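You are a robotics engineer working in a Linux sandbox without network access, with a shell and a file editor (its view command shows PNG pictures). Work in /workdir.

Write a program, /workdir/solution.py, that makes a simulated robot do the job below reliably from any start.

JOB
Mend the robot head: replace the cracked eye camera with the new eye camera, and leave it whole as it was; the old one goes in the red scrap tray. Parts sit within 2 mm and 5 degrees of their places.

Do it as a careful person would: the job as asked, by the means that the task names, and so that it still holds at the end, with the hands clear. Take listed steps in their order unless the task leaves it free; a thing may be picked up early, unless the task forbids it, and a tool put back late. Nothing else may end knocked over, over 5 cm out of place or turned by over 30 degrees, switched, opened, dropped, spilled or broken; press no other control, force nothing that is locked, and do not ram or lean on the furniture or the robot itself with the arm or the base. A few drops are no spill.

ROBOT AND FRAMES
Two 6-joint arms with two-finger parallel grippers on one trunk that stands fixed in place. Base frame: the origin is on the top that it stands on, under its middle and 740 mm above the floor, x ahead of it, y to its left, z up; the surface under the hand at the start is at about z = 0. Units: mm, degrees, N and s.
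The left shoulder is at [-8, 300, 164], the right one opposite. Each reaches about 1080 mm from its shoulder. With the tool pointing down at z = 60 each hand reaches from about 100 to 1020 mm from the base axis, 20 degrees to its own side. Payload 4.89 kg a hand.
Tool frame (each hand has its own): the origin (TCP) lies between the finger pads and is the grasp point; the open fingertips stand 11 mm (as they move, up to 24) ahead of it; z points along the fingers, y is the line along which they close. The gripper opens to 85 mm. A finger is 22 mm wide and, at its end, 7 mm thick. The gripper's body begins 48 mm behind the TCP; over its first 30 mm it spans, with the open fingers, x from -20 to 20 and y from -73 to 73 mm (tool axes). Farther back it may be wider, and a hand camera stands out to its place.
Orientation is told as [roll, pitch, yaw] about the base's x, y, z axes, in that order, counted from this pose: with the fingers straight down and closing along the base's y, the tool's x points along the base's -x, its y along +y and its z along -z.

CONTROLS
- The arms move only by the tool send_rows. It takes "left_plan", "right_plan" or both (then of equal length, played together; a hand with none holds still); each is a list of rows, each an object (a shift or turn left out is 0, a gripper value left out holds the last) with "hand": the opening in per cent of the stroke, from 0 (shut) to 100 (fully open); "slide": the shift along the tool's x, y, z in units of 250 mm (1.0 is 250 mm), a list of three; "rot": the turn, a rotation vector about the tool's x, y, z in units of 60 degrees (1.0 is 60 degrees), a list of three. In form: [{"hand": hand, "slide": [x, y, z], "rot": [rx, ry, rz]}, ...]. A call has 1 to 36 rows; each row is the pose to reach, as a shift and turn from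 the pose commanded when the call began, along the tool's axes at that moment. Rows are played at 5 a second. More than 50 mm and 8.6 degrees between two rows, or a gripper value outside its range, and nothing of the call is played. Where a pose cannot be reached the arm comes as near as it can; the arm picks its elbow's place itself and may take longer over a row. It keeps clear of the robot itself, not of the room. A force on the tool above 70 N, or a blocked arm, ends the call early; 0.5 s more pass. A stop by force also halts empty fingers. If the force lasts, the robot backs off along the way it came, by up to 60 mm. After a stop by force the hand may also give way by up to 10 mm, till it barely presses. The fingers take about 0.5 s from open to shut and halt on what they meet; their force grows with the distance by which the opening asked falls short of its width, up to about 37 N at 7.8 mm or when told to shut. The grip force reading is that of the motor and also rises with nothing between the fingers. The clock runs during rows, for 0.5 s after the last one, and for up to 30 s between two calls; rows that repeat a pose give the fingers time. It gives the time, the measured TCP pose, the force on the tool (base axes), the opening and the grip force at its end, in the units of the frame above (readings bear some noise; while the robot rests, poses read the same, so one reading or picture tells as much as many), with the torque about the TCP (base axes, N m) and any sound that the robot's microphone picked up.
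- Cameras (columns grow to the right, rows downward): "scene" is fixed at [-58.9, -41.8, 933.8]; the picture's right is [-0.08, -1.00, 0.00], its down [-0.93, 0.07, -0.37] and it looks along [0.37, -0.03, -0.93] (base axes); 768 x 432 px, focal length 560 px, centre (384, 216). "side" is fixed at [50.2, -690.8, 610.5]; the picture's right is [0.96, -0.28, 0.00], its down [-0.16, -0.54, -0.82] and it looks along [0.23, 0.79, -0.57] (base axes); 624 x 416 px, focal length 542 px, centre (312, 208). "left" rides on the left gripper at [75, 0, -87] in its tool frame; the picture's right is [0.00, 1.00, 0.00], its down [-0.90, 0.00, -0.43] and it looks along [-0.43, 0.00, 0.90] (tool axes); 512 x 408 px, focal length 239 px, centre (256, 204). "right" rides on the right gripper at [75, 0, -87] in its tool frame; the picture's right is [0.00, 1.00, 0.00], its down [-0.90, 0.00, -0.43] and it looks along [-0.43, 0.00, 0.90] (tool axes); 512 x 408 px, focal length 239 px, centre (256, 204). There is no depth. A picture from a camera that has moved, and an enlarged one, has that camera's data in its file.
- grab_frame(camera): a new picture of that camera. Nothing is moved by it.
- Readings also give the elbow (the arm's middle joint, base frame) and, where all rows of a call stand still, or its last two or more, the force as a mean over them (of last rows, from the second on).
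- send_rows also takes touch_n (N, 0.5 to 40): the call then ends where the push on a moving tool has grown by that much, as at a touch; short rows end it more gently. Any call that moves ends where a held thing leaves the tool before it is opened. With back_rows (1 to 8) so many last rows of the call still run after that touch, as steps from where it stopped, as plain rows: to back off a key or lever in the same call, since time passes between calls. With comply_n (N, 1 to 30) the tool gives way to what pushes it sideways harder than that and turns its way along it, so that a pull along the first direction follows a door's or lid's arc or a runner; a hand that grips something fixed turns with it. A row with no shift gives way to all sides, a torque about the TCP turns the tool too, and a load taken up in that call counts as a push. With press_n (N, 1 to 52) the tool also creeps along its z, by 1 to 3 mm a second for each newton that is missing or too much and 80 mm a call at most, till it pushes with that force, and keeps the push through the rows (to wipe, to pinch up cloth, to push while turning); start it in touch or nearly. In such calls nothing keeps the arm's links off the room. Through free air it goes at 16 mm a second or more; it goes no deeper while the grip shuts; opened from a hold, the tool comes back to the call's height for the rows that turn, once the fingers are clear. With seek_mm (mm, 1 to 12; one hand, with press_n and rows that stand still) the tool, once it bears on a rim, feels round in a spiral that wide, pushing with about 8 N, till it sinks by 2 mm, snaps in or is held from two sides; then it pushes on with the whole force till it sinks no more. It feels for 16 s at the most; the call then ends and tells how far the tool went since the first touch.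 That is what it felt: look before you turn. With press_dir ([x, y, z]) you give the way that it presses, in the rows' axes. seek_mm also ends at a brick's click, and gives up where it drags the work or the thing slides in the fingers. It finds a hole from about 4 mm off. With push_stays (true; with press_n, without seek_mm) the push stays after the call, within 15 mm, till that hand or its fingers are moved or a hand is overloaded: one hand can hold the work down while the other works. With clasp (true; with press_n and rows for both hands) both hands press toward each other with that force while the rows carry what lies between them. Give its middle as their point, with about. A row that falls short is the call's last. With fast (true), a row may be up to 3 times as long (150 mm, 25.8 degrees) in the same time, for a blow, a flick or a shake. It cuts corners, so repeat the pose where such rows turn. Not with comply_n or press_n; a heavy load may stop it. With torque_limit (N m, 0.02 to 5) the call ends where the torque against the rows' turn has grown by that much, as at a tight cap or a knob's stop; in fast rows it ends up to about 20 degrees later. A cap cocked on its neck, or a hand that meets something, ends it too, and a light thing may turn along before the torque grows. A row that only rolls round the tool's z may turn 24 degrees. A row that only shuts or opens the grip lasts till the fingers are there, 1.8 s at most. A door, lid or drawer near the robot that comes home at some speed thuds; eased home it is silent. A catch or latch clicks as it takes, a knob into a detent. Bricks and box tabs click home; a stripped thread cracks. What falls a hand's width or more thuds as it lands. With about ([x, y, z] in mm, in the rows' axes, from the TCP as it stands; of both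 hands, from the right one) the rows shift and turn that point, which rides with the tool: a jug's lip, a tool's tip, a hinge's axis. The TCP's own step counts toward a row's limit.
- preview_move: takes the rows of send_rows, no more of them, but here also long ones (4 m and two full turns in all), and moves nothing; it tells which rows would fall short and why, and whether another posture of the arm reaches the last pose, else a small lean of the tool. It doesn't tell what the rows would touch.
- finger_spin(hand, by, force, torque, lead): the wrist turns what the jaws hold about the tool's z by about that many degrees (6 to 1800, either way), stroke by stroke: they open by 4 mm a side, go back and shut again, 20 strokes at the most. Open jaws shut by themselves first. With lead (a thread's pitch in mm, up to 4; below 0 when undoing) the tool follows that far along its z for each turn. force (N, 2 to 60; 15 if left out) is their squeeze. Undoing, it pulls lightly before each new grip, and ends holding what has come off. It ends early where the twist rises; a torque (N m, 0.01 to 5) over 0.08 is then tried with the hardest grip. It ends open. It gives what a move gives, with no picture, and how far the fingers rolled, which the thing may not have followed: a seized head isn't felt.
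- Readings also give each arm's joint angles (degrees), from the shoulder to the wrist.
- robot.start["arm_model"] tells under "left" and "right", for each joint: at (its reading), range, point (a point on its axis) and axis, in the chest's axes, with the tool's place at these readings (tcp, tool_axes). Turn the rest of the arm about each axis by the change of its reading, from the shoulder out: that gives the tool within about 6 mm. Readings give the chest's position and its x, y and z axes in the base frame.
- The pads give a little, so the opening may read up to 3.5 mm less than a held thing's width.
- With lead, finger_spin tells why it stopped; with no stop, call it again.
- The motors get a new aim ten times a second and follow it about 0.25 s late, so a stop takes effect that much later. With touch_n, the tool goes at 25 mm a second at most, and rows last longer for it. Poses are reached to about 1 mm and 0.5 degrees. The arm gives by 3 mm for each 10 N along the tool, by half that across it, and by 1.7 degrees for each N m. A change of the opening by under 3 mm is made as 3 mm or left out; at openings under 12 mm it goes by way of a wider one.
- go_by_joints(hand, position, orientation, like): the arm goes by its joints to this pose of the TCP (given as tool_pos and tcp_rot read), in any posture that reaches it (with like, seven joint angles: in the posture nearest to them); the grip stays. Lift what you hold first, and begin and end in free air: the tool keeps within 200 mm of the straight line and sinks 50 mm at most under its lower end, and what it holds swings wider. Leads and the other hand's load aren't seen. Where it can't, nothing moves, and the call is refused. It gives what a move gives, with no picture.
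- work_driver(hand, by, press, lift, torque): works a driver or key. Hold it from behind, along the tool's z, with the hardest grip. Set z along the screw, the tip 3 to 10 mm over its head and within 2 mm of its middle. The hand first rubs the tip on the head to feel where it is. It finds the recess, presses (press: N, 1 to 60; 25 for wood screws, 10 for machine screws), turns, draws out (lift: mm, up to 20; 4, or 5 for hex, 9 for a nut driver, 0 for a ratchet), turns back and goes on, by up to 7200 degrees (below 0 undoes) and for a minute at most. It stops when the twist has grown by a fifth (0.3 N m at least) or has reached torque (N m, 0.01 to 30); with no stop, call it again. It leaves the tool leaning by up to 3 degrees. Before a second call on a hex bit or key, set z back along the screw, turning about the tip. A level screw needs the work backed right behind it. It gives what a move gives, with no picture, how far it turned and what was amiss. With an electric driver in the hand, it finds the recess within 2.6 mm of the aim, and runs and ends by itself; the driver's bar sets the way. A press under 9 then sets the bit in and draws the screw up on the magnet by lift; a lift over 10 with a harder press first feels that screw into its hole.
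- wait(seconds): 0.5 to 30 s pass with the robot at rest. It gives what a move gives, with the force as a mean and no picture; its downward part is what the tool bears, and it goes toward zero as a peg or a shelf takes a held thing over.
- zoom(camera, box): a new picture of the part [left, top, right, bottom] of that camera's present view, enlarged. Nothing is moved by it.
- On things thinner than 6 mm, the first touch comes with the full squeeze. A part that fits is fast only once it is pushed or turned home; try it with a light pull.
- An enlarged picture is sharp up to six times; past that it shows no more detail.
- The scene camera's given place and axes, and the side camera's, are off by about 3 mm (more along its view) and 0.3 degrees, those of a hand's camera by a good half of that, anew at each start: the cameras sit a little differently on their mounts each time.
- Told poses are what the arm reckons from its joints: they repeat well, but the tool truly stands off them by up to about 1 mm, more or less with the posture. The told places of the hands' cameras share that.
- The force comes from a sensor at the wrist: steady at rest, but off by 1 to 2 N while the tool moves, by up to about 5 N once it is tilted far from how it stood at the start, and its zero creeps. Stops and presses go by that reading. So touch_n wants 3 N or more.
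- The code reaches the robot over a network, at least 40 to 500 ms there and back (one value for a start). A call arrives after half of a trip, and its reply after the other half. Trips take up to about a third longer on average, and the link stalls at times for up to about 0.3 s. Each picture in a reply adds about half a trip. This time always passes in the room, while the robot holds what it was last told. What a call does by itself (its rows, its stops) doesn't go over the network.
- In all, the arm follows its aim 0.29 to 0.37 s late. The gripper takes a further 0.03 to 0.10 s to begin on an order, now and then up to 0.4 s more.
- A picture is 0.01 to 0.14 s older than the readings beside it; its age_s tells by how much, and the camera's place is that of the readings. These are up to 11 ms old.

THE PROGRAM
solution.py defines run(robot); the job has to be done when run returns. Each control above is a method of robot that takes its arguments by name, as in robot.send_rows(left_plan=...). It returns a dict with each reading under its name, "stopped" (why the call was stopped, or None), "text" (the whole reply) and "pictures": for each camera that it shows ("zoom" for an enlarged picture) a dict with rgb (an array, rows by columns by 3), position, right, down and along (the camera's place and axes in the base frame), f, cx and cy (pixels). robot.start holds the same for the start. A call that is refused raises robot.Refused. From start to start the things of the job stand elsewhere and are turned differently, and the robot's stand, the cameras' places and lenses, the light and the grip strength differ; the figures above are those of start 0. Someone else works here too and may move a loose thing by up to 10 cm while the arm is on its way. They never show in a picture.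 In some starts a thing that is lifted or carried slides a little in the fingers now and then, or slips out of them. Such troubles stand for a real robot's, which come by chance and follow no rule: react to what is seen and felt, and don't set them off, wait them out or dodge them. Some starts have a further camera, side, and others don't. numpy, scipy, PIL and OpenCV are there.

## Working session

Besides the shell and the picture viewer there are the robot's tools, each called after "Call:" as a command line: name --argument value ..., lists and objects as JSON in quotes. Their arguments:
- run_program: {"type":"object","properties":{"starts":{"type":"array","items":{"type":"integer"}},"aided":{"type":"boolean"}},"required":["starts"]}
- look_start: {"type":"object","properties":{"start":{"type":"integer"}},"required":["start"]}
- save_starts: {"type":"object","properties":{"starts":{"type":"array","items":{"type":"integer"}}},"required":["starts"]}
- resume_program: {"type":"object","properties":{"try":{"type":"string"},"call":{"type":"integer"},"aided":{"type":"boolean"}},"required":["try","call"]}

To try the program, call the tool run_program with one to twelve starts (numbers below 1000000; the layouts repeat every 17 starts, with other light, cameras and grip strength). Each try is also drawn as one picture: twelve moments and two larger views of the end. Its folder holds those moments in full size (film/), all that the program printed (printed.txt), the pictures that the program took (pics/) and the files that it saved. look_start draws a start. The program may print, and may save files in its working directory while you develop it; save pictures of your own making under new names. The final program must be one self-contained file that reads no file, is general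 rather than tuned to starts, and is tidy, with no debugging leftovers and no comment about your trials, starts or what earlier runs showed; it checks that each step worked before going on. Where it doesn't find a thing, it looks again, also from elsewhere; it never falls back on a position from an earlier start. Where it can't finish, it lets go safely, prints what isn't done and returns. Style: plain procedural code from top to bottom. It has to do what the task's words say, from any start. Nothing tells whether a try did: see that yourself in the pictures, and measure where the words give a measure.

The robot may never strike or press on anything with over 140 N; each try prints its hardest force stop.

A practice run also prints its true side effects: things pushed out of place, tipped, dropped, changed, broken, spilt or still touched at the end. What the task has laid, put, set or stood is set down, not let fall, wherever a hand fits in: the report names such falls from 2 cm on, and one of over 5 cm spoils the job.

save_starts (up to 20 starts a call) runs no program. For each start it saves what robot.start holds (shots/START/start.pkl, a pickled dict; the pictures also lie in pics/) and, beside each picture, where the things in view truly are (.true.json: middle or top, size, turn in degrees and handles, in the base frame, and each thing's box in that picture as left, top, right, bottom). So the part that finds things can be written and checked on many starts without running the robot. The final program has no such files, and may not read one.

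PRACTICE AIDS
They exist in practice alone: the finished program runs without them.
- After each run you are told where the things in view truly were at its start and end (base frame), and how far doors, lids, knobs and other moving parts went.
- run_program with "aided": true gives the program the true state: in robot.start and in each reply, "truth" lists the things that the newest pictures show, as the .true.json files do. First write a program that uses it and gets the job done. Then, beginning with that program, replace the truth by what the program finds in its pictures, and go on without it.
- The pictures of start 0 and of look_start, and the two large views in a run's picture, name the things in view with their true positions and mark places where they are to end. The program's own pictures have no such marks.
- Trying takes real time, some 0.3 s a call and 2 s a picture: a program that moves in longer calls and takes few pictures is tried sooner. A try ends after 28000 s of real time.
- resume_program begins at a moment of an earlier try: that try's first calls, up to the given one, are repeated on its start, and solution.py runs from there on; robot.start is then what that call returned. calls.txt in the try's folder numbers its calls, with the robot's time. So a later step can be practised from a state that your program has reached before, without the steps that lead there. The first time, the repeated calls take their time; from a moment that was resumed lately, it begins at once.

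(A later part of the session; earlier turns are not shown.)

```bash
cd /workdir && cat src/e_arm.py
```

```text
# ---------------------------------------------------------------- the arm

UP = np.array([0.0, 0, 1])
DOWN = frame(axes=np.diag([-1.0, 1, -1]))
SHOULDER = np.array([60.0, -420, 164])
CEILING, BACK_WALL = 262, 612
OPEN_SPACE = (300, -220)
ROBOT = model([prism(circle(110), 0, 900, DARK), prism(rectangle(90, 50), 0, 110, DARK, shift(40, 0, 0)),
               prism(rectangle(160, 290), 0, 230, DARK, shift(60, 355, 0)),
               prism(circle(160), 0, 100, DARK, shift(60, -420, 0))])

job = types.SimpleNamespace()


class Mishap(Exception):
    """A step went otherwise than planned; it may be tried again after a new look."""


def tool_at(place, yaw):
    return shift(*place) @ turn('z', yaw) @ DOWN


def raised(pose, by):
    return shift(0, 0, by) @ pose


def at_height(pose, height):
    return raised(pose, max(height - pose[2, 3], 0))


def read_tool(hand='right'):
    return shift(*job.reading[hand + '_tool_pos']) @ turn('xyz', job.reading[hand + '_tcp_rot']) @ DOWN


def read_force():
    return np.array(job.reading['right_wrist_force'], float)


def read_gap():
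    return float(np.clip(job.reading['right_finger_gap'], 0, 85))


def posture(tool):
    """The right arm at this tool pose: is it within reach, its wrist's yaw, and spheres round its links."""
    along = tool[:3, 2]
    wrist = tool[:3, 3] - 242 * along - SHOULDER
    swing = np.arctan2(wrist[1], wrist[0]) - np.arcsin(min(135 / norm(wrist[:2]), 1))
    out, side = np.array([np.cos(swing), np.sin(swing), 0]), np.array([-np.sin(swing), np.cos(swing), 0])
    pitch = np.arctan2(-along @ out, -along[2])
    link = np.cos(pitch) * out - np.sin(pitch) * UP
    knuckle = wrist - 100 * link - 135 * side
    span = np.clip(norm(knuckle), 40, 816)
    lift = np.arctan2(knuckle @ out, knuckle[2]) - np.arccos((425 ** 2 + span ** 2 - 392 ** 2) / (850 * span))
    elbow = 425 * (np.sin(lift) * out + np.cos(lift) * UP)
    roll = np.degrees(np.arctan2(tool[:3, 0] @ np.cross(link, along), -tool[:3, 0] @ link))
    within = (norm(wrist[:2]) > 150 and 135 < span < 790 and lift > np.radians(-88)
              and abs(along @ side) < 0.93 and abs(roll) < 165)
    centres = [wrist, wrist + 15 * link, wrist - 100 * link, knuckle + 60 * side,
               *(knuckle + share * (elbow - knuckle) for share in (0, 0.15, 0.3, 0.5))]
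    return within, np.degrees(swing) - roll, np.c_[SHOULDER + np.array(centres), np.full(8, 62)]


@functools.cache
def gripper_spheres(gap):
    """The gripper as spheres (x, y, z, radius) in the tool's frame: the fingers bare, the rest with room to spare."""
    tip, inner = tip_reach(gap), gap / 2
    half = [(inner + y, x, tip - z, 0)
            for x in np.linspace(-11, 11, 7) for y in (0, 3.5, 7) for z in (0, 4, 9, 16, 26)]
    half += [(inner + 13.5, x, tip - z, 0) for x in (-7.5, 0, 7.5) for z in (6, 10, 16, 26)]
    half += [(inner + 13, 0, tip - 42, 17), (inner + 18, 0, tip - 58, 25), (20, 0, -68, 30)]
    half += [(inner / 4 + 42, x, -66, 27) for x in (-6, 6)]
    bulk = [(0, 0, -92, 50), (0, 0, -130, 52), (0, 0, -180, 57), (81, 0, -100, 34), (52, 0, -115, 24)]
    return np.vstack([np.array(mirrored(half))[:, [1, 0, 2, 3]], bulk])


def spheres_at(tool, gap):
    local = gripper_spheres(round(gap))
    return np.vstack([np.c_[apply(tool, local[:, :3]), local[:, 3]], posture(tool)[2]])


def clearance(spheres, obstacles):
    """The least distance of the spheres to the obstacles, the table and whatever else stands about."""
    points, radius = spheres[:, :3], spheres[:, 3]
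    free = [points[:, 2], BACK_WALL - points[:, 0], wall_distance(points) + 0.3 * points[:, 2]]
    least = (np.array(free) - radius).min()
    for shape, pose in obstacles:
        near = norm(points - apply(pose, shape['middle'])) < shape['radius'] + radius + 30
        if near.any():
            least = min(least, (distance_to(points[near], shape, pose) - radius[near]).min())
    return least


def kind_of(part):
    return part.split()[-1]


def shape_of(name):
    return head_model(tuple(sorted(job.fitted.items()))) if name == 'head' else SHAPES[name]


def things(*without):
    return [(shape_of(name), pose) for name, pose in job.places.items() if name not in without]


def only(name):
    return [(SHAPES[name], job.places[name])] if name in job.places else []


def carried(tool):
    return [(SHAPES[job.held], tool @ job.grip)] if job.held else []


def between(start, goal, step):
    """Poses from start to goal: a straight line, turning the way that the wrist can."""
    ends = []
    for tool in (start, goal):
        lean = unit(np.cross(-UP, tool[:3, 2])) * np.arccos(np.clip(-tool[2, 2], -1, 1))
        yaw, wrist_yaw = heading(twist(np.r_[0, 0, 0, -lean]) @ tool @ DOWN), posture(tool)[1]
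        ends.append(np.r_[tool[:3, 3], lean, wrist_yaw + (yaw - wrist_yaw + 180) % 360 - 180])
    change = ends[1] - ends[0]
    count = int(max(norm(change[:3]) / step, (np.degrees(norm(change[3:6])) + abs(change[6])) / 8)) + 1
    return [twist(end[:6]) @ turn('z', end[6]) @ DOWN for end in np.linspace(*ends, count + 1)[1:]]


def rows_for(poses, start, gap=None):
    rows, last = [], np.zeros(3)
    for pose in poses:
        step = untwist(inverse(start) @ pose)
        last = min((step[3:] + rounds * 2 * np.pi * unit(step[3:]) for rounds in (0, -1, 1)),
                   key=lambda rotation: norm(rotation - last))
        rows.append(dict(slide=(step[:3] / 250).tolist(), rot=(np.degrees(last) / 60).tolist()))
        if gap is not None:
            rows[-1]['hand'] = float(np.clip(gap / 0.85, 0, 100))
    return rows


def follow_aim(goal, free):
    """Keeps track of the commanded pose, from which rows count: a Kalman filter fed by readings in free air."""
    spread = np.eye(6)
    spread[:3, 3:] = np.cross(goal[:3, 3] - job.aim[:3, 3], np.eye(3))
    job.aim, job.doubt = goal, spread @ job.doubt @ spread.T + np.diag([0.002] * 3 + [1e-8] * 3)
    if free:
        tool = read_tool()
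        miss = np.r_[tool[:3, 3] - goal[:3, 3], untwist(tool @ inverse(goal))[3:]]
        gain = job.doubt @ np.linalg.inv(job.doubt + np.diag([0.1] * 3 + [0.0025 ** 2] * 3))
        job.aim, job.doubt = displaced(goal, gain @ miss), job.doubt - gain @ job.doubt


def reset_aim():
    job.aim, job.doubt = read_tool(), np.diag([4.0] * 3 + [0.005 ** 2] * 3)


def play(poses, gap=None, free=True, **options):
    """Plays the poses in one call.  Tells whether it ran to its end; raises if the held part is gone."""
    job.reading = job.robot.send_rows(right_plan=rows_for(poses, job.aim, gap), **options)
    job.sounds += ''.join(line for line in job.reading['text'].splitlines() if line.startswith('heard'))
    miss, angle = apart(read_tool(), poses[-1])
    ended = not job.reading['stopped'] and 'out of reach' not in job.reading['text']
    if ended and options.keys() <= {'touch_n'} and not (free and (miss > 4 or angle > 2)):
        follow_aim(poses[-1], free)
    else:
        reset_aim()
    if job.held and read_gap() < job.width - 5:
        part, job.held = job.held, None
        job.last_seen[part] = job.aim[:3, 3]
        set_fingers(job.width + 6)
        raise Mishap(f'the {part} slipped out of the fingers')
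    return ended


def move(goal, gap=None, step=40, free=True, **options):
    """Goes straight to the goal.  Tells whether it got there."""
    poses = between(job.aim, goal, step)
    for _ in range(len(poses) // 18):
        if not play(poses[:17], gap, free, **options):
            return False
        poses = poses[17:]
    return play(poses + [goal], gap, free, **options)


def set_fingers(gap, **options):
    play([job.aim] * 3, gap, free=False, **options)


def reachable(poses):
    """Can the arm go from where it is through these poses without meeting the robot itself?"""
    if not all(posture(pose)[0] for pose in poses):
        return False
    path = [pose for a, b in zip([job.aim] + poses, poses) for pose in between(a, b, 150)]
    path = path[::-1][::len(path) // 36 + 1][::-1]
    return not any('fall short' in key for key in job.robot.preview_move(right_plan=rows_for(path, job.aim)))


def cruise_height(*tools):
    """The TCP's height at which the hand and its load, turned like these poses, pass over every thing."""
    tallest = max([apply(pose, shape['corners'])[:, 2].max() for shape, pose in things('leaflet')], default=CEILING)
    hang = 0
    for tool in tools:
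        spheres = spheres_at(tool, 20)
        lows = [(spheres[:, 2] - spheres[:, 3]).min()]
        lows += [apply(pose, shape['corners'])[:, 2].min() for shape, pose in carried(tool)]
        hang = max(hang, tool[2, 3] - min(lows))
    return min(tallest + hang + 14, CEILING)


def way_is_clear(corners, obstacles, margin):
    """Do the hand and its load keep that far from the obstacles between these corners?"""
    for a, b in zip(corners, corners[1:]):
        for tool in between(a, b, 20):
            load = [np.c_[apply(pose, shape['skin'][::5]), 0 * shape['colours'][::5]] for shape, pose in carried(tool)]
            if clearance(np.vstack([spheres_at(tool, read_gap()), *load]), obstacles) < margin:
                return False
    return True


def ways_to(goal):
    """Yields the corners of ways to the place over the goal: a load goes low if it can, else over every thing.

    Near the robot's own body or the leaflet the hand may have to go out to the middle of the table to turn.
    """
    height = max(cruise_height(job.aim, goal), min(goal[2, 3], job.aim[2, 3]))
    for low in np.arange(max(goal[2, 3], job.aim[2, 3]), height - 25, 25) if job.held else ():
        corners = [at_height(job.aim, low), at_height(goal, low)]
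        if way_is_clear(corners, things(), 10):
            yield corners
            break
    last, middle = at_height(goal, height), (*OPEN_SPACE, height)
    for first in at_height(job.aim, height), at_height(job.aim @ shift(0, 0, -35), height):
        for detour in [], [frame(middle, first[:3, :3]), frame(middle, last[:3, :3])], [tool_at(middle, 20)]:
            if way_is_clear([first, *detour, last], only('leaflet'), 1):
                yield [first, *detour, last]
        if first[2, 2] < -0.98 or job.aim[2, 3] > height - 10:
            break


def route(goal, *then):
    """The corners of a way to the place over the goal, from which the arm can go on to these poses; or None."""
    return next((corners for corners in ways_to(goal) if reachable([*corners, goal, *then])), None)


def first_reachable(choices, poses_of):
    """The first of the choices whose tool poses the arm can get to; or None."""
    refused = list(job.bumps)
    for choice in choices:
        poses = poses_of(choice)
        if not any(np.all(np.array(apart(pose, other)) < (25, 8)) for pose in poses[:2] for other in refused):
            if route(*poses):
                return choice
            refused.append(poses[0])
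        if len(refused) > 30:
            break
    return None


def travel(goal, gap=None):
    """Goes up, across and down to the goal; wherever it is below the tallest thing it feels its way."""
    corners = route(goal)
    if corners is None:
        raise Mishap('the arm cannot get there')
    feeling = {'touch_n': 10} if corners[-1][2, 3] < cruise_height(job.aim, goal) - 20 else {}
    for number, corner in enumerate(corners):
        if max(apart(job.aim, corner)) > 1:
            if not move(corner, gap if number else None, 30 if job.held else 45, **feeling):
                raise Mishap('the arm was stopped on its way')
    if goal[2, 3] < job.aim[2, 3] - 2:
        approach(goal, gap)


def approach(goal, gap=None):
    if not move(goal, gap, touch_n=7):
        job.bumps = job.bumps[-3:] + [goal]
        raise Mishap('the hand met something on its way down')


def park_left_arm():
    """Lowers the left hand and holds it out ahead, where neither it nor its shoulder is in the way of the right."""
    start = read_tool('left')
    corners, poses = [start, raised(start, CEILING - start[2, 3]), tool_at((440, 300, CEILING), -90)], []
    for a, b in zip(corners, corners[1:]):
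        count = int(max(np.array(apart(a, b)) / (35, 8))) + 1
        poses += [a @ twist(untwist(inverse(a) @ b) * (k + 1) / count) for k in range(count)] + [b]
    job.reading = job.robot.send_rows(left_plan=rows_for(poses, start) + rows_for(poses[-1:], start, 15))
```

```bash
cd /workdir && cat src/f_looking.py
```

```text
# ---------------------------------------------------------------- looking about

TABLE_LOW, TABLE_HIGH, CELL = np.array([40, -600]), np.array([640, 480]), 10
CELLS = np.stack(np.meshgrid(*map(np.arange, TABLE_LOW + CELL / 2, TABLE_HIGH, (CELL, CELL)), 0, indexing='ij'), -1)[:, :, 0]
SURVEYS = [[(265, -290, 0), (265, -70, 0), (265, 150, 0)],
           [(330, -400, 60), (330, -140, -50), (330, 100, 70), (300, 20, 140)]]
SEATED = np.r_[0.5, 0.5, 2, np.radians([1, 1, 1])]
NEAR_VERTICAL = np.r_[3, 3, 1, np.radians([1.5, 1.5, 5])]


def look(point=None, size=None):
    """A view from the hand's camera; given a point, enlarged to so many mm round it."""
    if point is None:
        picture = job.robot.grab_frame(camera='right')['pictures']['right']
    else:
        pixel, depth = project(dict(camera=read_tool() @ MOUNT, centre=np.array([256, 204]), f=239), point)
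        half = np.clip(239 * size / depth / 2, 34, 204) * np.array([512 / 408, 1])
        pixel = np.clip(pixel, half, (512, 408) - half)
        box = np.r_[pixel - half, pixel + half].round().astype(int).tolist()
        picture = job.robot.zoom(camera='right', box=box)['pictures']['zoom']
    axes = Rotation.from_matrix(np.c_[picture['right'], picture['down'], picture['along']]).as_matrix()
    camera, rgb = frame(picture['position'], axes), np.ascontiguousarray(picture['rgb'])
    if job.wood is None:
        pixels = rgb[:230].reshape(-1, 3).astype(float)
        job.wood = np.median(pixels[pixels[:, 0] - pixels[:, 2] >= np.median(pixels[:, 0] - pixels[:, 2]) - 15], 0)
    return dict(rgb=rgb, colours=colour_map(rgb, job.wood), camera=camera @ job.camera_offset, f=picture['f'],
                centre=np.array([picture['cx'], picture['cy']]), tool=camera @ inverse(MOUNT),
                fingers=finger_model(round(read_gap())))


def look_at(shape, pose):
    return look(apply(pose, shape['middle']), 2.3 * shape['radius'] + 12)


def viewpoint(point, yaw, height, slant=0.38, aside=0.0):
    """The tool pose at that height from which the camera sees the point a little before the fingers."""
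    depth = height + 87 - point[2]
    return tool_at((*point[:2], height), yaw) @ shift(depth * slant - 75, depth * aside, 0)


def view_choices(point, height, earlier, cover):
    """Tool poses from which the point shows, the best first; it should show otherwise than in the earlier views."""
    now, spots, choices = posture(job.aim)[1], point + 12 * np.vstack([np.eye(3), -np.eye(3)[:2]]), []
    cover = [thing for thing in cover if distance_to(spots, *thing).min() < 150]
    for yaw, slant, aside in itertools.product(range(-150, 211, 15), (0.38, 0.1, 0.6), (0, -0.45, 0.45)):
        tool = viewpoint(point, yaw, height, slant, aside)
        within, wrist_yaw, _ = posture(tool)
        eye = (tool @ MOUNT)[:3, 3]
        if within and abs(wrist_yaw - yaw) < 1:
            covers = [*cover, (finger_model(round(read_gap()) if job.held else 85), tool), *carried(tool)]
            blind = np.any([hidden(spots, eye, *thing) for thing in covers], axis=0).mean()
            rays = [norm(unit(eye - point) - unit(view['camera'][:3, 3] - point)) for view in earlier]
            turns = [apart(tool, view['tool'])[1] for view in earlier]
            cramped = max(250 - norm(tool[:2, 3] - SHOULDER[:2]), 0) + max(190 - norm(tool[:2, 3]), 0)
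            choices.append((400 * blind - 500 * min(rays + [0.43]) - 2 * min(turns + [75]) + 2 * cramped
                            + abs(yaw - now) + 0.3 * abs(yaw - 20) + 300 * abs(slant - 0.38) + 200 * abs(aside), tool))
    for _, tool in sorted(choices, key=lambda choice: choice[0]):
        if clearance(spheres_at(tool, 85), things() + [(ROBOT, np.eye(4))]) > 8:
            yield tool


def look_around(point, size, heights, cover):
    """Views of the point, past the things that may cover it, from as many sides as there are heights."""
    views = []
    for height in heights:
        tool = first_reachable(view_choices(point, height, views, cover), lambda tool: [tool])
        if tool is not None:
            travel(tool, None if job.held else 85)
            views.append(look(point, size))
    return views


def views_of_head(size):
    return look_around(apply(job.places['head'], (0, -10, 100)), size, (CEILING, 205, 240, 205), [])


def table_colours(view):
    """The colour that the view shows at each cell of the table, known things left out."""
    pixels, depth = project(view, CELLS)
    colours = colours_without(view, things() + carried(view['tool']) + [(ROBOT, np.eye(4))], 4)
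    return np.where(depth > 1, colours_at(colours, pixels), UNSEEN)


def map_table(views):
    """Notes where the table is bare and how far each cell lies from large unknown things."""
    seen = np.array([table_colours(view) for view in views])
    job.bare = job.bare | (seen == WOOD).any(0)
    wall = ndimage.binary_opening(~job.bare & (seen != UNSEEN).any(0), np.ones((3, 3)))
    patches, _ = ndimage.label(wall)
    job.wall = (job.wall | (wall & (np.bincount(patches.ravel())[patches] > 60))) & ~job.bare
    job.wall[-1] = True
    job.room = CELL * (ndimage.distance_transform_edt(~job.wall) - ndimage.distance_transform_edt(job.wall))


def wall_distance(points):
    cells = ((points[:, :2] - TABLE_LOW) // CELL).astype(int).clip(0, np.array(job.room.shape) - 1)
    return job.room[cells[:, 0], cells[:, 1]]


def upright(pose):
    return shift(*pose[:2, 3], 0) @ turn('z', heading(pose))


def track(name, views, spread=RESTING, reaches=(4, 2.5, 1.5, 1), least=0.6):
    """Measures a large thing anew near its last pose.  Tells whether it is there."""
    others = things(name) + carried(views[-1]['tool'])
    pose, quality = best_fit(shape_of(name), [upright(job.places[name])], views, spread, reaches, others)
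    if quality >= least:
        job.places[name] = pose
    return quality >= least


def track_part(part, least):
    """Measures a loose part anew from where the hand is.  Tells whether it is there."""
    shape, pose = SHAPES[part], job.places[part]
    poses = [pose, pose @ NODDING] if kind_of(part) == 'eye' and tilt(pose) < 8 else [pose]
    view = look(np.mean([apply(pose, shape['middle']) for pose in poses], axis=0), 2.3 * shape['radius'] + 20)
    pose, quality = best_fit(shape, poses, [view], NEAR_VERTICAL, (4, 3, 2, 1.3, 1), things(part))
    if quality >= least:
        job.places[part] = pose
    return quality >= least


def find_large(name, views):
    """Finds a large thing that stands upright in views of the table."""
    if name in job.places and track(name, views, reaches=(6, 4, 2.5, 2)):
        return True
    job.places.pop(name, None)
    pose, quality = find_upright(shape_of(name), views, (70, -540), (640, 400), carried(views[-1]['tool']))
    if quality > 0.55:
        job.places[name] = pose
    return quality > 0.55


def survey(thorough=False):
    """Looks over the table, from further places if need be, and finds the large things."""
    job.table_views = views = []
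    for places in SURVEYS:
        tools = [tool_at((x, y, CEILING), yaw) for x, y, yaw in places]
        for tool in tools[::-1] if job.aim[1, 3] > -70 else tools:
            if route(tool):
                travel(tool, None if job.held else 85)
                views.append(look())
        if not views:
            continue
        found = {name: find_large(name, views) for name in ('head', 'tray', 'board', 'leaflet')}
        if found['head'] and found['tray'] and not thorough:
            break
    if not views:
        raise Mishap('the arm cannot get to a view of the table')
    if 'cap' not in job.fitted and job.held != 'cap':
        find_large('cap', views)
    map_table(views)
    for name in ('head', 'tray'):
        if not found[name]:
            raise Mishap(f'the {name} is not to be seen')


def calibrate():
    """Measures the head from several sides, and with it how the camera sits on its mount."""
    views = views_of_head(165)
    pose, offset, support = fit_with_mount(shape_of('head'), upright(job.places['head']), views)
    if len(views) < 3 or support < 0.65:
        raise Mishap('the head could not be measured')
    job.places['head'], job.camera_offset = pose, job.camera_offset @ offset
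    for view in job.table_views:
        view['camera'] = view['camera'] @ offset
    for name in ('tray', 'board'):
        find_large(name, job.table_views)


def stray_map(shape, view):
    """For each pixel, how much there is round it of the shape's colours that no known thing accounts for."""
    scale = view['f'] / (view['camera'][2, 3] - 30)
    seen = colours_without(view, [(ROBOT, np.eye(4)), *carried(view['tool']), *only('leaflet')], 2)[1:-1, 1:-1]
    stray = np.zeros(seen.shape, np.float32)
    telling = [colour for colour in np.unique(shape['colours']) if colour != LIGHT or shape is CAP]
    for colour in np.flatnonzero(AGREEMENT[telling].max(0) > 0.7):
        grey = colour in (DARK, DIM, LIGHT)
        explained = AGREEMENT[painted(view, things(), None if grey else colour), colour] > (0.4 if grey else 0.2)
        stray[(seen == colour) & ~grown(explained, round(2.5 * scale))] = 1 if grey else 3
    patches, _ = ndimage.label(stray)
    stray[np.bincount(patches.ravel())[patches] > 5 * (shape['radius'] * scale) ** 2] = 0
    stray = cv2.blur(stray, (round(shape['radius'] * scale),) * 2)
    return np.pad(np.where(seen == UNSEEN, np.nan, stray), 1, constant_values=np.nan)


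def stray_points(shape, views):
    """Places on the table or on the known things where such a shape may lie, each with a score; the best first."""
    tops = [apply(pose, thing['skin'][thing['normals'][:, 2] > 0.7]) for thing, pose in things('leaflet')]
    points = np.vstack([CELLS[(job.room > 0) & (CELLS[..., 0] < BACK_WALL - 20)], *tops]) + 0.45 * shape['radius'] * UP
    points = points[np.min([distance_to(points, *thing) for thing in things()], axis=0) > 4]
    amounts = np.array([colours_at(stray_map(shape, view), project(view, points)[0]) for view in views])
    points, amounts = points[(amounts > 0.1).any(0)], amounts[:, (amounts > 0.1).any(0)]
    for view, amount in zip(views, amounts):
        for thing in things():
            amount[hidden(points, view['camera'][:3, 3], *thing)] = np.nan
    scores = np.nansum(np.sqrt(amounts.clip(0, 1)) - 0.3, axis=0) / (np.isfinite(amounts).sum(0) + 0.5)
    best = []
    for number in np.argsort(-scores):
        if scores[number] > 0.08 and all(norm(points[number] - other) > 1.3 * shape['radius'] for other, _ in best):
            best.append((points[number], scores[number]))
    return best


def examine(part, point):
    """Looks at the point from three sides for the part.  Tells whether it is there."""
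    shape = SHAPES[part]
    height = max(cruise_height(tool_at(point, 0)), 170)
    views = look_around(point, 3.5 * shape['radius'], [height] * 3, things() + [(ROBOT, np.eye(4))])
    if len(views) < 2:
        return False
    for name in ('head', 'board', 'tray', 'leaflet'):
        if name in job.places and distance_to([point], shape_of(name), job.places[name])[0] < shape['radius']:
            track(name, views, NEAR_VERTICAL * (1, 1, 0.3, 0.1, 0.1, 0.2), (4, 2, 1.3), 0.7)
    pose, quality = find_loose(shape, views, point, things())
    if quality > (0.76 if part == 'new eye' else 0.68):
        job.places[part] = pose
    return part in job.places


def locate(part):
    """Finds a part that lies loose: in the last views of the table, in close views of the head, or in new ones."""
    hint, tried = job.last_seen.get(part, job.places.get('board', job.places['head'])[:3, 3]), []
    for attempt, least in enumerate((0.3, 0.2, 0.15)):
        if attempt == 2:
            survey(thorough=True)
        if part in job.places:
            return
        views = views_of_head(230) if attempt == 1 else job.table_views
        strays = [(point, score - norm((point - hint)[:2]) / 3000) for point, score in stray_points(SHAPES[part], views)
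                  if score > least and all(norm(point - other) > 15 for other in tried)]
        for point, _ in sorted(strays, key=lambda stray: -stray[1])[:3]:
            if examine(part, point):
                return
            tried.append(point)
    raise Mishap(f'the {part} is not to be seen')


def lose_track(part):
    job.last_seen[part] = apply(job.places.pop(part), SHAPES[part]['middle'])
    return job.last_seen[part]


def measure_head():
    if not track('head', [look(apply(job.places['head'], (0, -15, 95)), 150)]):
        raise Mishap('the head is not where it was')


def head_without(part):
    return head_model(tuple(sorted(pair for pair in job.fitted.items() if pair[0] != part))), job.places['head']


def check_seat(part):
    """Makes sure that the part shows in its seat."""
    seat = job.places['head'] @ SEATS[job.fitted[part]]
    view = look_at(SHAPES[part], seat)
    pose, quality = best_fit(SHAPES[part], [seat], [view], SEATED, (2, 1.3, 1), [head_without(part)])
    if quality < 0.6 or np.any(np.array(apart(pose, seat)) > (3, 5)):
        del job.fitted[part]
        job.last_seen[part] = seat[:3, 3]
        raise Mishap(f'the {part} is not in its seat')


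def measure_grip():
    """Measures how the held part sits between the fingers."""
    shape = SHAPES[job.held]
    view = look_at(shape, read_tool() @ job.grip)
    spread = IN_HAND * (1, 1, 1, 1, 1, 8 if job.held == 'cap' else 1)
    tool = view['tool']

    def fitted(starts):
        return best_fit(shape, starts, [view], spread, (3, 2, 1.3, 1, 0.7), (), tool[:3, :3])

    pose, quality = fitted([tool @ job.grip])
    if quality < 0.8:
        slid, better = fitted([tool @ shift(x, 0, 18 + z) @ turn('y', angle) @ shift(0, 0, -18) @ job.grip
                               for x in (-4, 0, 4) for z in (-4, 0, 4, 8) for angle in (-20, 0, 20)])
        if better > quality + 0.08:
            pose, quality = slid, better
    if quality < 0.5:
        raise Mishap(f'the {job.held} cannot be made out between the fingers')
    job.grip = inverse(tool) @ pose
```

```bash
cd /workdir && cat src/g_planning.py src/h_handling.py
```

```text
# ---------------------------------------------------------------- choosing grasps and resting places

FROM_ABOVE = turn('z', 90) @ DOWN
READY, STANDABLE, MOVABLE = range(3)
BACK_OFF = 48
ATTITUDES = {'eye': [turn(*tip) for tip in (('x', 0), ('x', -90), ('y', 90), ('y', -90), ('x', 90), ('x', 180))],
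             'ear': [turn('x', angle) for angle in (0, -90, 90)], 'cap': [turn('x', 0)]}


def grasps_round(pinch, width, face, for_seat):
    """Tool poses in a part's frame that close along the y axis of pinch on faces of that size, width apart.

    Each row holds the pose, the width, the share of the face that the pads cover, their sideways offset
    and whether the part can be put into its seat with this grasp.
    """
    spots = np.array([(x, 0, z) for x in np.linspace(-0.45, 0.45, 9) * face[0] for z in np.linspace(-0.45, 0.45, 9) * face[1]])
    rows = []
    for angle, flip, aside, depth in itertools.product(range(0, 360, 5), (0, 180), (0, -4, 4, -8, 8), (9.5, 7, 5, 3, 1, -1.5, -4)):
        tip = turn('y', angle) @ turn('z', flip) @ shift(aside, 0, depth)
        local = apply(inverse(tip), spots)
        cover = np.mean((np.abs(local[:, 0]) < 11) & (local[:, 2] < 0))
        if cover > 0.25:
            seats = for_seat and flip == 0 and min(angle, 360 - angle) <= 25 and abs(aside) <= 4 and cover > 0.6
            rows.append((pinch @ tip @ shift(0, 0, -tip_reach(width)), width, cover, abs(aside), seats))
    return rows


@functools.cache
def grasp_table(kind):
    if kind == 'eye':
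        rows = (grasps_round(FROM_ABOVE, 24, (18, 23), True)
                + grasps_round(shift(0, -6, 0) @ DOWN, 30, (15, 15), False)
                + grasps_round(shift(0, 0, -4) @ turn('x', 90) @ DOWN, 31, (13, 9), False))
    elif kind == 'ear':
        rows = (grasps_round(shift(0, 0, 6) @ FROM_ABOVE, 30, (13, 12), True)
                + grasps_round(shift(0, 0, 14) @ DOWN, 13, (20, 22), False))
    else:
        rows = [row for yaw in (0, -30, 30, -60, 60)
                for row in grasps_round(KNOB @ shift(0, 0, 10) @ turn('z', yaw) @ FROM_ABOVE, 40, (10, 19), True)]
    return [np.array(column) for column in zip(*rows)]


def lean_of(tools):
    return np.degrees(np.arccos(np.clip(-tools[..., 2, 2], -1, 1)))


def clear_of_table(tools, widths):
    """Which of these tool poses keep the fingers and the camera off the table."""
    lowest = (tools[:, 2, 3] + tools[:, 2, 2] * tip_reach(widths) - 11 * np.abs(tools[:, 2, 0])
              - (widths / 2 + 7) * np.abs(tools[:, 2, 1]))
    return (lowest > 1.4) & ((tools @ (81, 0, -100, 1))[:, 2] > 38) & (lean_of(tools) < 62)


def resting(shape, attitude):
    """The pose of the shape on the table, turned like the attitude, with its middle over the origin."""
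    return shift(*-apply(attitude, shape['middle'])[:2], -apply(attitude, shape['corners'])[:, 2].min()) @ attitude


def backed(tool, by=BACK_OFF):
    return tool @ shift(0, 0, -by)


def way_in(tool):
    return [backed(tool), tool]


def way_down(tool):
    return [raised(tool, 35), tool, backed(tool), at_height(backed(tool), cruise_height(tool))]


def opening_at(tool, width, obstacles, between_fingers=()):
    """An opening with which the fingers get to the tool pose and away again, or None."""
    obstacles = obstacles + [(ROBOT, np.eye(4))]
    if not (posture(tool)[0] and posture(backed(tool))[0]) or clearance(spheres_at(tool, width), obstacles) < 1.4:
        return None
    for gap in (width + 11, width + 5.5):
        sweep = np.vstack([spheres_at(backed(tool, by), gap) for by in (0, 12, 28, BACK_OFF)])
        if clearance(sweep, [*obstacles, *between_fingers]) > 1.4:
            return gap
    return None


def suits_seat(part, grasp, width):
    """Is there room for the fingers when the part is put into its seat with this grasp?"""
    head = job.places['head']
    rest = [pair for pair in job.fitted.items() if pair[0] != part and comes_before(pair[0], part)]
    tool = head @ SEATS[job.seat_of[part]] @ grasp
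    return opening_at(tool, width, [(head_model(tuple(sorted(rest))), head), *only('leaflet')]) is not None


def comes_before(first, second):
    """May the first part be in the head while the second is put in?"""
    order = ('eye', 'cap', 'ear')
    return order.index(kind_of(first)) <= order.index(kind_of(second)) and first != 'cracked eye'


def grasp_choices(part, pose, obstacles):
    """Yields (pose, grasp, width, opening, use) for the ways to take the part, the most useful first."""
    grasps, widths, cover, aside, for_seat = grasp_table(kind_of(part))
    off = lean_of(grasps)
    rests = [clear_of_table(resting(SHAPES[part], attitude) @ grasps, widths) for attitude in ATTITUDES[kind_of(part)]]
    use = np.where(for_seat, READY, np.where(rests[0], STANDABLE, MOVABLE))
    poses = [pose, pose @ turn('z', 180)] if kind_of(part) == 'ear' else [pose]
    choices = []
    for number, pose in enumerate(poses):
        tools = pose @ grasps
        lean = lean_of(tools)
        cost = np.choose(use, [off + 0.3 * lean, 300 + np.maximum(off, lean) + 0.2 * lean, 600 + 0.3 * off + 0.7 * lean])
        cost += 50 * (1 - cover) + aside + 25 * number + 20 * np.abs(grasps[:, 2, 1]) + 10 * np.abs(grasps[:, 1, 1])
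        choices += [(cost[k], k, pose) for k in np.flatnonzero(clear_of_table(tools, widths) & np.any(rests, axis=0))]
    for _, k, pose in sorted(choices, key=lambda choice: choice[0]):
        gap = opening_at(pose @ grasps[k], widths[k], obstacles, [(SHAPES[part], pose)])
        if gap and (use[k] != READY or part == 'cracked eye' or suits_seat(part, grasps[k], widths[k])):
            yield pose, grasps[k], widths[k], gap, use[k]


def plan_grasp(part, pose, obstacles):
    choice = first_reachable(grasp_choices(part, pose, obstacles), lambda choice: way_in(choice[0] @ choice[1]))
    if choice is None:
        raise Mishap(f'the fingers cannot get at the {part}')
    return choice


def free_spots(radius):
    """Bare places on the table with that much room round them: near, roomy and so far unused ones first."""
    cells = CELLS[job.bare]
    reach = norm(cells[:, :2] - SHOULDER[:2])
    cells = cells[(reach > 270) & (reach < 740) & (cells[:, 0] > 140) & (cells[:, 0] < 440) & (cells[:, 1] < 300)]
    room = np.min([distance_to(cells + height * UP, shape, pose) for height in (3, 20, 60)
                   for shape, pose in things() + [(ROBOT, np.eye(4))]] + [wall_distance(cells) - 25], axis=0)
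    cost = norm(cells - job.aim[:3, 3]) + 0.7 * norm(cells - job.places['head'][:3, 3])
    cost += 6 * (radius + 45 - room).clip(0) + (160 - wall_distance(cells)).clip(0)
    cost += 60 * sum(norm(cells[:, :2] - spot[:2]) < 45 for spot in job.used_spots)
    spots = []
    for cell in cells[np.argsort(cost)][room[np.argsort(cost)] > radius]:
        if all(norm(cell - other) > 45 for other in spots):
            spots.append(cell)
    return spots[:12]


def rest_choices(spots, attitudes):
    """Yields (pose, opening) for the ways to set the held part down on the spots, with little turning first."""
    shape, now = SHAPES[job.held], posture(job.aim)[1]
    for attitude, spot in itertools.product(attitudes, spots):
        poses = [shift(*spot) @ turn('z', yaw) @ resting(shape, attitude) for yaw in range(0, 360, 20)]
        for pose in sorted(poses, key=lambda pose: abs(posture(pose @ inverse(job.grip))[1] - now)):
            gap = opening_at(pose @ inverse(job.grip), job.width, things())
            if gap:
                yield pose, gap


def can_take(part, pose, use):
    """Could the part be taken from this pose with a grasp that is at least that useful?"""
    choice = next(grasp_choices(part, pose, things()), None)
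    return (choice is not None and choice[4] <= use
            and reachable([tool_at((*OPEN_SPACE, 200), 20), *way_in(choice[0] @ choice[1])]))


def handy(part, pose):
    """Would the job get on if the part lay in this pose?"""
    if tilt(pose) > 5:
        return can_take(part, pose, STANDABLE)
    tools = [pose @ shift(0, 0, 30) @ FROM_ABOVE @ turn('z', spare) for spare in (-25, 25)]
    roomy = all(posture(tool)[0] and clearance(spheres_at(tool, 45), things() + [(ROBOT, np.eye(4))]) > 4
                for tool in tools)
    return (roomy and reachable([tool_at((*OPEN_SPACE, 200), 20), tools[0]])
            and (kind_of(part) != 'eye' or can_take(part, pose @ NODDING, READY)))


def plan_rest(*wishes):
    """The first of the choices for setting the held part down that the arm can reach."""
    for choices in wishes:
        choice = first_reachable(choices, lambda choice: way_down(choice[0] @ inverse(job.grip)))
        if choice:
            return choice
    raise Mishap(f'there is no place to set the {job.held} down')


# ---------------------------------------------------------------- handling parts

ENTRY = {'eye': 8.3, 'ear': 12.0, 'cap': 40.0}


def close_on(part, grasp, width):
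    """Shuts the fingers on the part and checks that they hold it."""
    job.force_zero = read_force()
    set_fingers(0)
    if abs(read_gap() - width) > 3.5:
        set_fingers(width + 8)
        raise Mishap(f'the fingers did not close on the {part} as they should')
    job.held, job.width, job.grip = part, read_gap(), inverse(grasp)


def let_go(gap):
    """Opens the fingers and draws them back.  Gives the pose in which the part was left."""
    pose, job.held = read_tool() @ job.grip, None
    set_fingers(gap)
    move(backed(job.aim), step=8)
    return pose


def felt():
    return read_force() - job.force_zero


def nudge(rise):
    """A small step up or down in which the hand also yields to what pushes it sideways."""
    side = felt()[:2]
    side = 0.13 * side * (norm(side) > 1.2)
    if not play([shift(*side, rise) @ job.aim], free=False):
        raise Mishap('the arm was stopped')


def pick_up(part):
    """Takes a loose part and lifts it.  Tells how useful the grasp is."""
    if part not in job.places:
        locate(part)
    job.places[part], grasp, width, gap, use = plan_grasp(part, job.places[part], things(part))
    travel(backed(job.places[part] @ grasp), gap)
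    planned, there = job.places[part], track_part(part, 0.66)
    pose = job.places[part]
    lose_track(part)
    if not there or apart(planned, pose)[1] > 15:
        raise Mishap(f'the {part} is not where it was')
    move(backed(pose @ grasp))
    approach(pose @ grasp)
    close_on(part, grasp, width)
    move(raised(job.aim, 25), step=8)
    measure_grip()
    return use


def set_down(pose, gap, ground):
    """Sets the held part down gently in that pose, where the ground has that colour."""
    part = job.held
    travel(raised(pose @ inverse(job.grip), 35))
    check_place(apply(pose, SHAPES[part]['middle']), SHAPES[part]['radius'], ground)
    measure_grip()
    tool = pose @ inverse(job.grip)
    approach(raised(tool, 5))
    job.force_zero = read_force()
    if move(raised(tool, -7), step=1, free=False, touch_n=3):
        raise Mishap(f'the {part} met no support')
    if felt()[2] > 3:
        nudge(0.25 * (felt()[2] - 1))
    job.places[part] = let_go(gap)
    job.used_spots.append(pose[:3, 3])
    if not (track_part(part, 0.75) or examine(part, lose_track(part))):
        raise Mishap(f'the {part} did not stay where it was set down')


def check_place(point, radius, colour):
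    """Makes sure that the place under the hand still shows nothing but that colour."""
    view = look()
    ring = np.vstack([circle(2 * radius * share) for share in (0.4, 0.8, 1.2)])
    pixels, _ = project(view, np.c_[ring + point[:2], np.zeros(len(ring))])
    seen = colours_at(colours_without(view, carried(view['tool']), 4), pixels)
    if np.sum((seen != colour) & (seen != UNSEEN)) > 6 + 0.15 * np.sum(seen == colour):
        raise Mishap('the place is not as it was')


def park():
    """Sets the held part down on the bare table: upright if it can be done, and handy to take up again."""
    part, spots = job.held, free_spots(SHAPES[job.held]['radius'] + 12)
    attitudes = [attitude for attitude in ATTITUDES[kind_of(part)] if lean_of(attitude @ inverse(job.grip)) < 70]
    attitudes.sort(key=lambda attitude: lean_of(attitude @ inverse(job.grip)) * (tilt(attitude) > 0))
    good = (choice for choice in rest_choices(spots, attitudes) if handy(part, choice[0]))
    set_down(*plan_rest(good, rest_choices(spots, attitudes)), WOOD)


def pull_out(part):
    """Takes a part out of the head, straight up and without lifting the head."""
    seat = SEATS[job.fitted[part]]
    pose, grasp, width, gap, _ = plan_grasp(part, job.places['head'] @ seat, things('head') + [head_without(part)])
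    seat = inverse(job.places['head']) @ pose
    tool = pose @ grasp
    travel(at_height(tool, cruise_height(tool)), gap)
    measure_head()
    approach(raised(job.places['head'] @ seat @ grasp, 22))
    measure_head()
    check_seat(part)
    approach(job.places['head'] @ seat @ grasp)
    close_on(part, grasp, width)
    start = read_tool()[2, 3]
    nudge(0)
    while kind_of(part) != 'cap' and read_tool()[2, 3] - start < ENTRY[kind_of(part)]:
        if felt()[2] < -12:
            while felt()[2] < -2:
                nudge(-1.5)
            let_go(gap)
            raise Mishap(f'the {part} sticks')
        nudge(1.2 if felt()[2] < -1.5 or read_tool()[2, 3] - start < 3 else 2.5)
    job.seat_of[part] = job.fitted.pop(part)
    if not move(raised(job.aim, 46 if part == 'cap' else 22), step=5, touch_n=10):
        raise Mishap(f'the {part} catches on the head')


def push_home(part, height):
    """Pushes the held part down till the TCP is at that height and the part has snapped in.  Tells whether it did."""
    for _ in range(24):
        left, force = read_tool()[2, 3] - height, felt()[2]
        if part == 'cap' and force > 4 and left < 1.3 or part != 'cap' and 'snap' in job.sounds:
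            return True
        if force > (13 if left > ENTRY[kind_of(part)] - 1.5 or part == 'cap' else 30) or left < -4:
            return force > 30 and abs(left) < 1.5
        nudge(-1.3)
    return False


def put_in(part):
    """Puts the held part into its seat and lets go of it."""
    seat, entry = SEATS[job.seat_of[part]], ENTRY[kind_of(part)]

    def seated():
        return job.places['head'] @ seat @ inverse(job.grip)

    behind = job.places['head'][:3, 1] * (35 if part == 'cap' else 10)
    travel(shift(*behind) @ at_height(seated(), cruise_height(seated())))
    measure_head()
    measure_grip()
    if part != 'cap':
        approach(raised(seated(), entry + 22))
        measure_head()
        measure_grip()
    move(at_height(seated(), job.aim[2, 3]))
    gap = opening_at(seated(), job.width, things()) or job.width + 5.5
    approach(raised(seated(), entry + 4))
    job.force_zero, job.sounds = read_force(), ''
    move(raised(seated(), -3), step=2 if part == 'cap' else 1.2, free=False, touch_n=5)
    height = seated()[2, 3]
    if not push_home(part, height):
        move(at_height(job.aim, height + entry + 15), step=4, free=False)
        raise Mishap(f'the {part} did not go home')
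    if felt()[2] > 3:
        nudge(0.28 * (felt()[2] - 2))
    let_go(gap)
    job.fitted[part] = job.seat_of[part]
    measure_head()
    check_seat(part)
```

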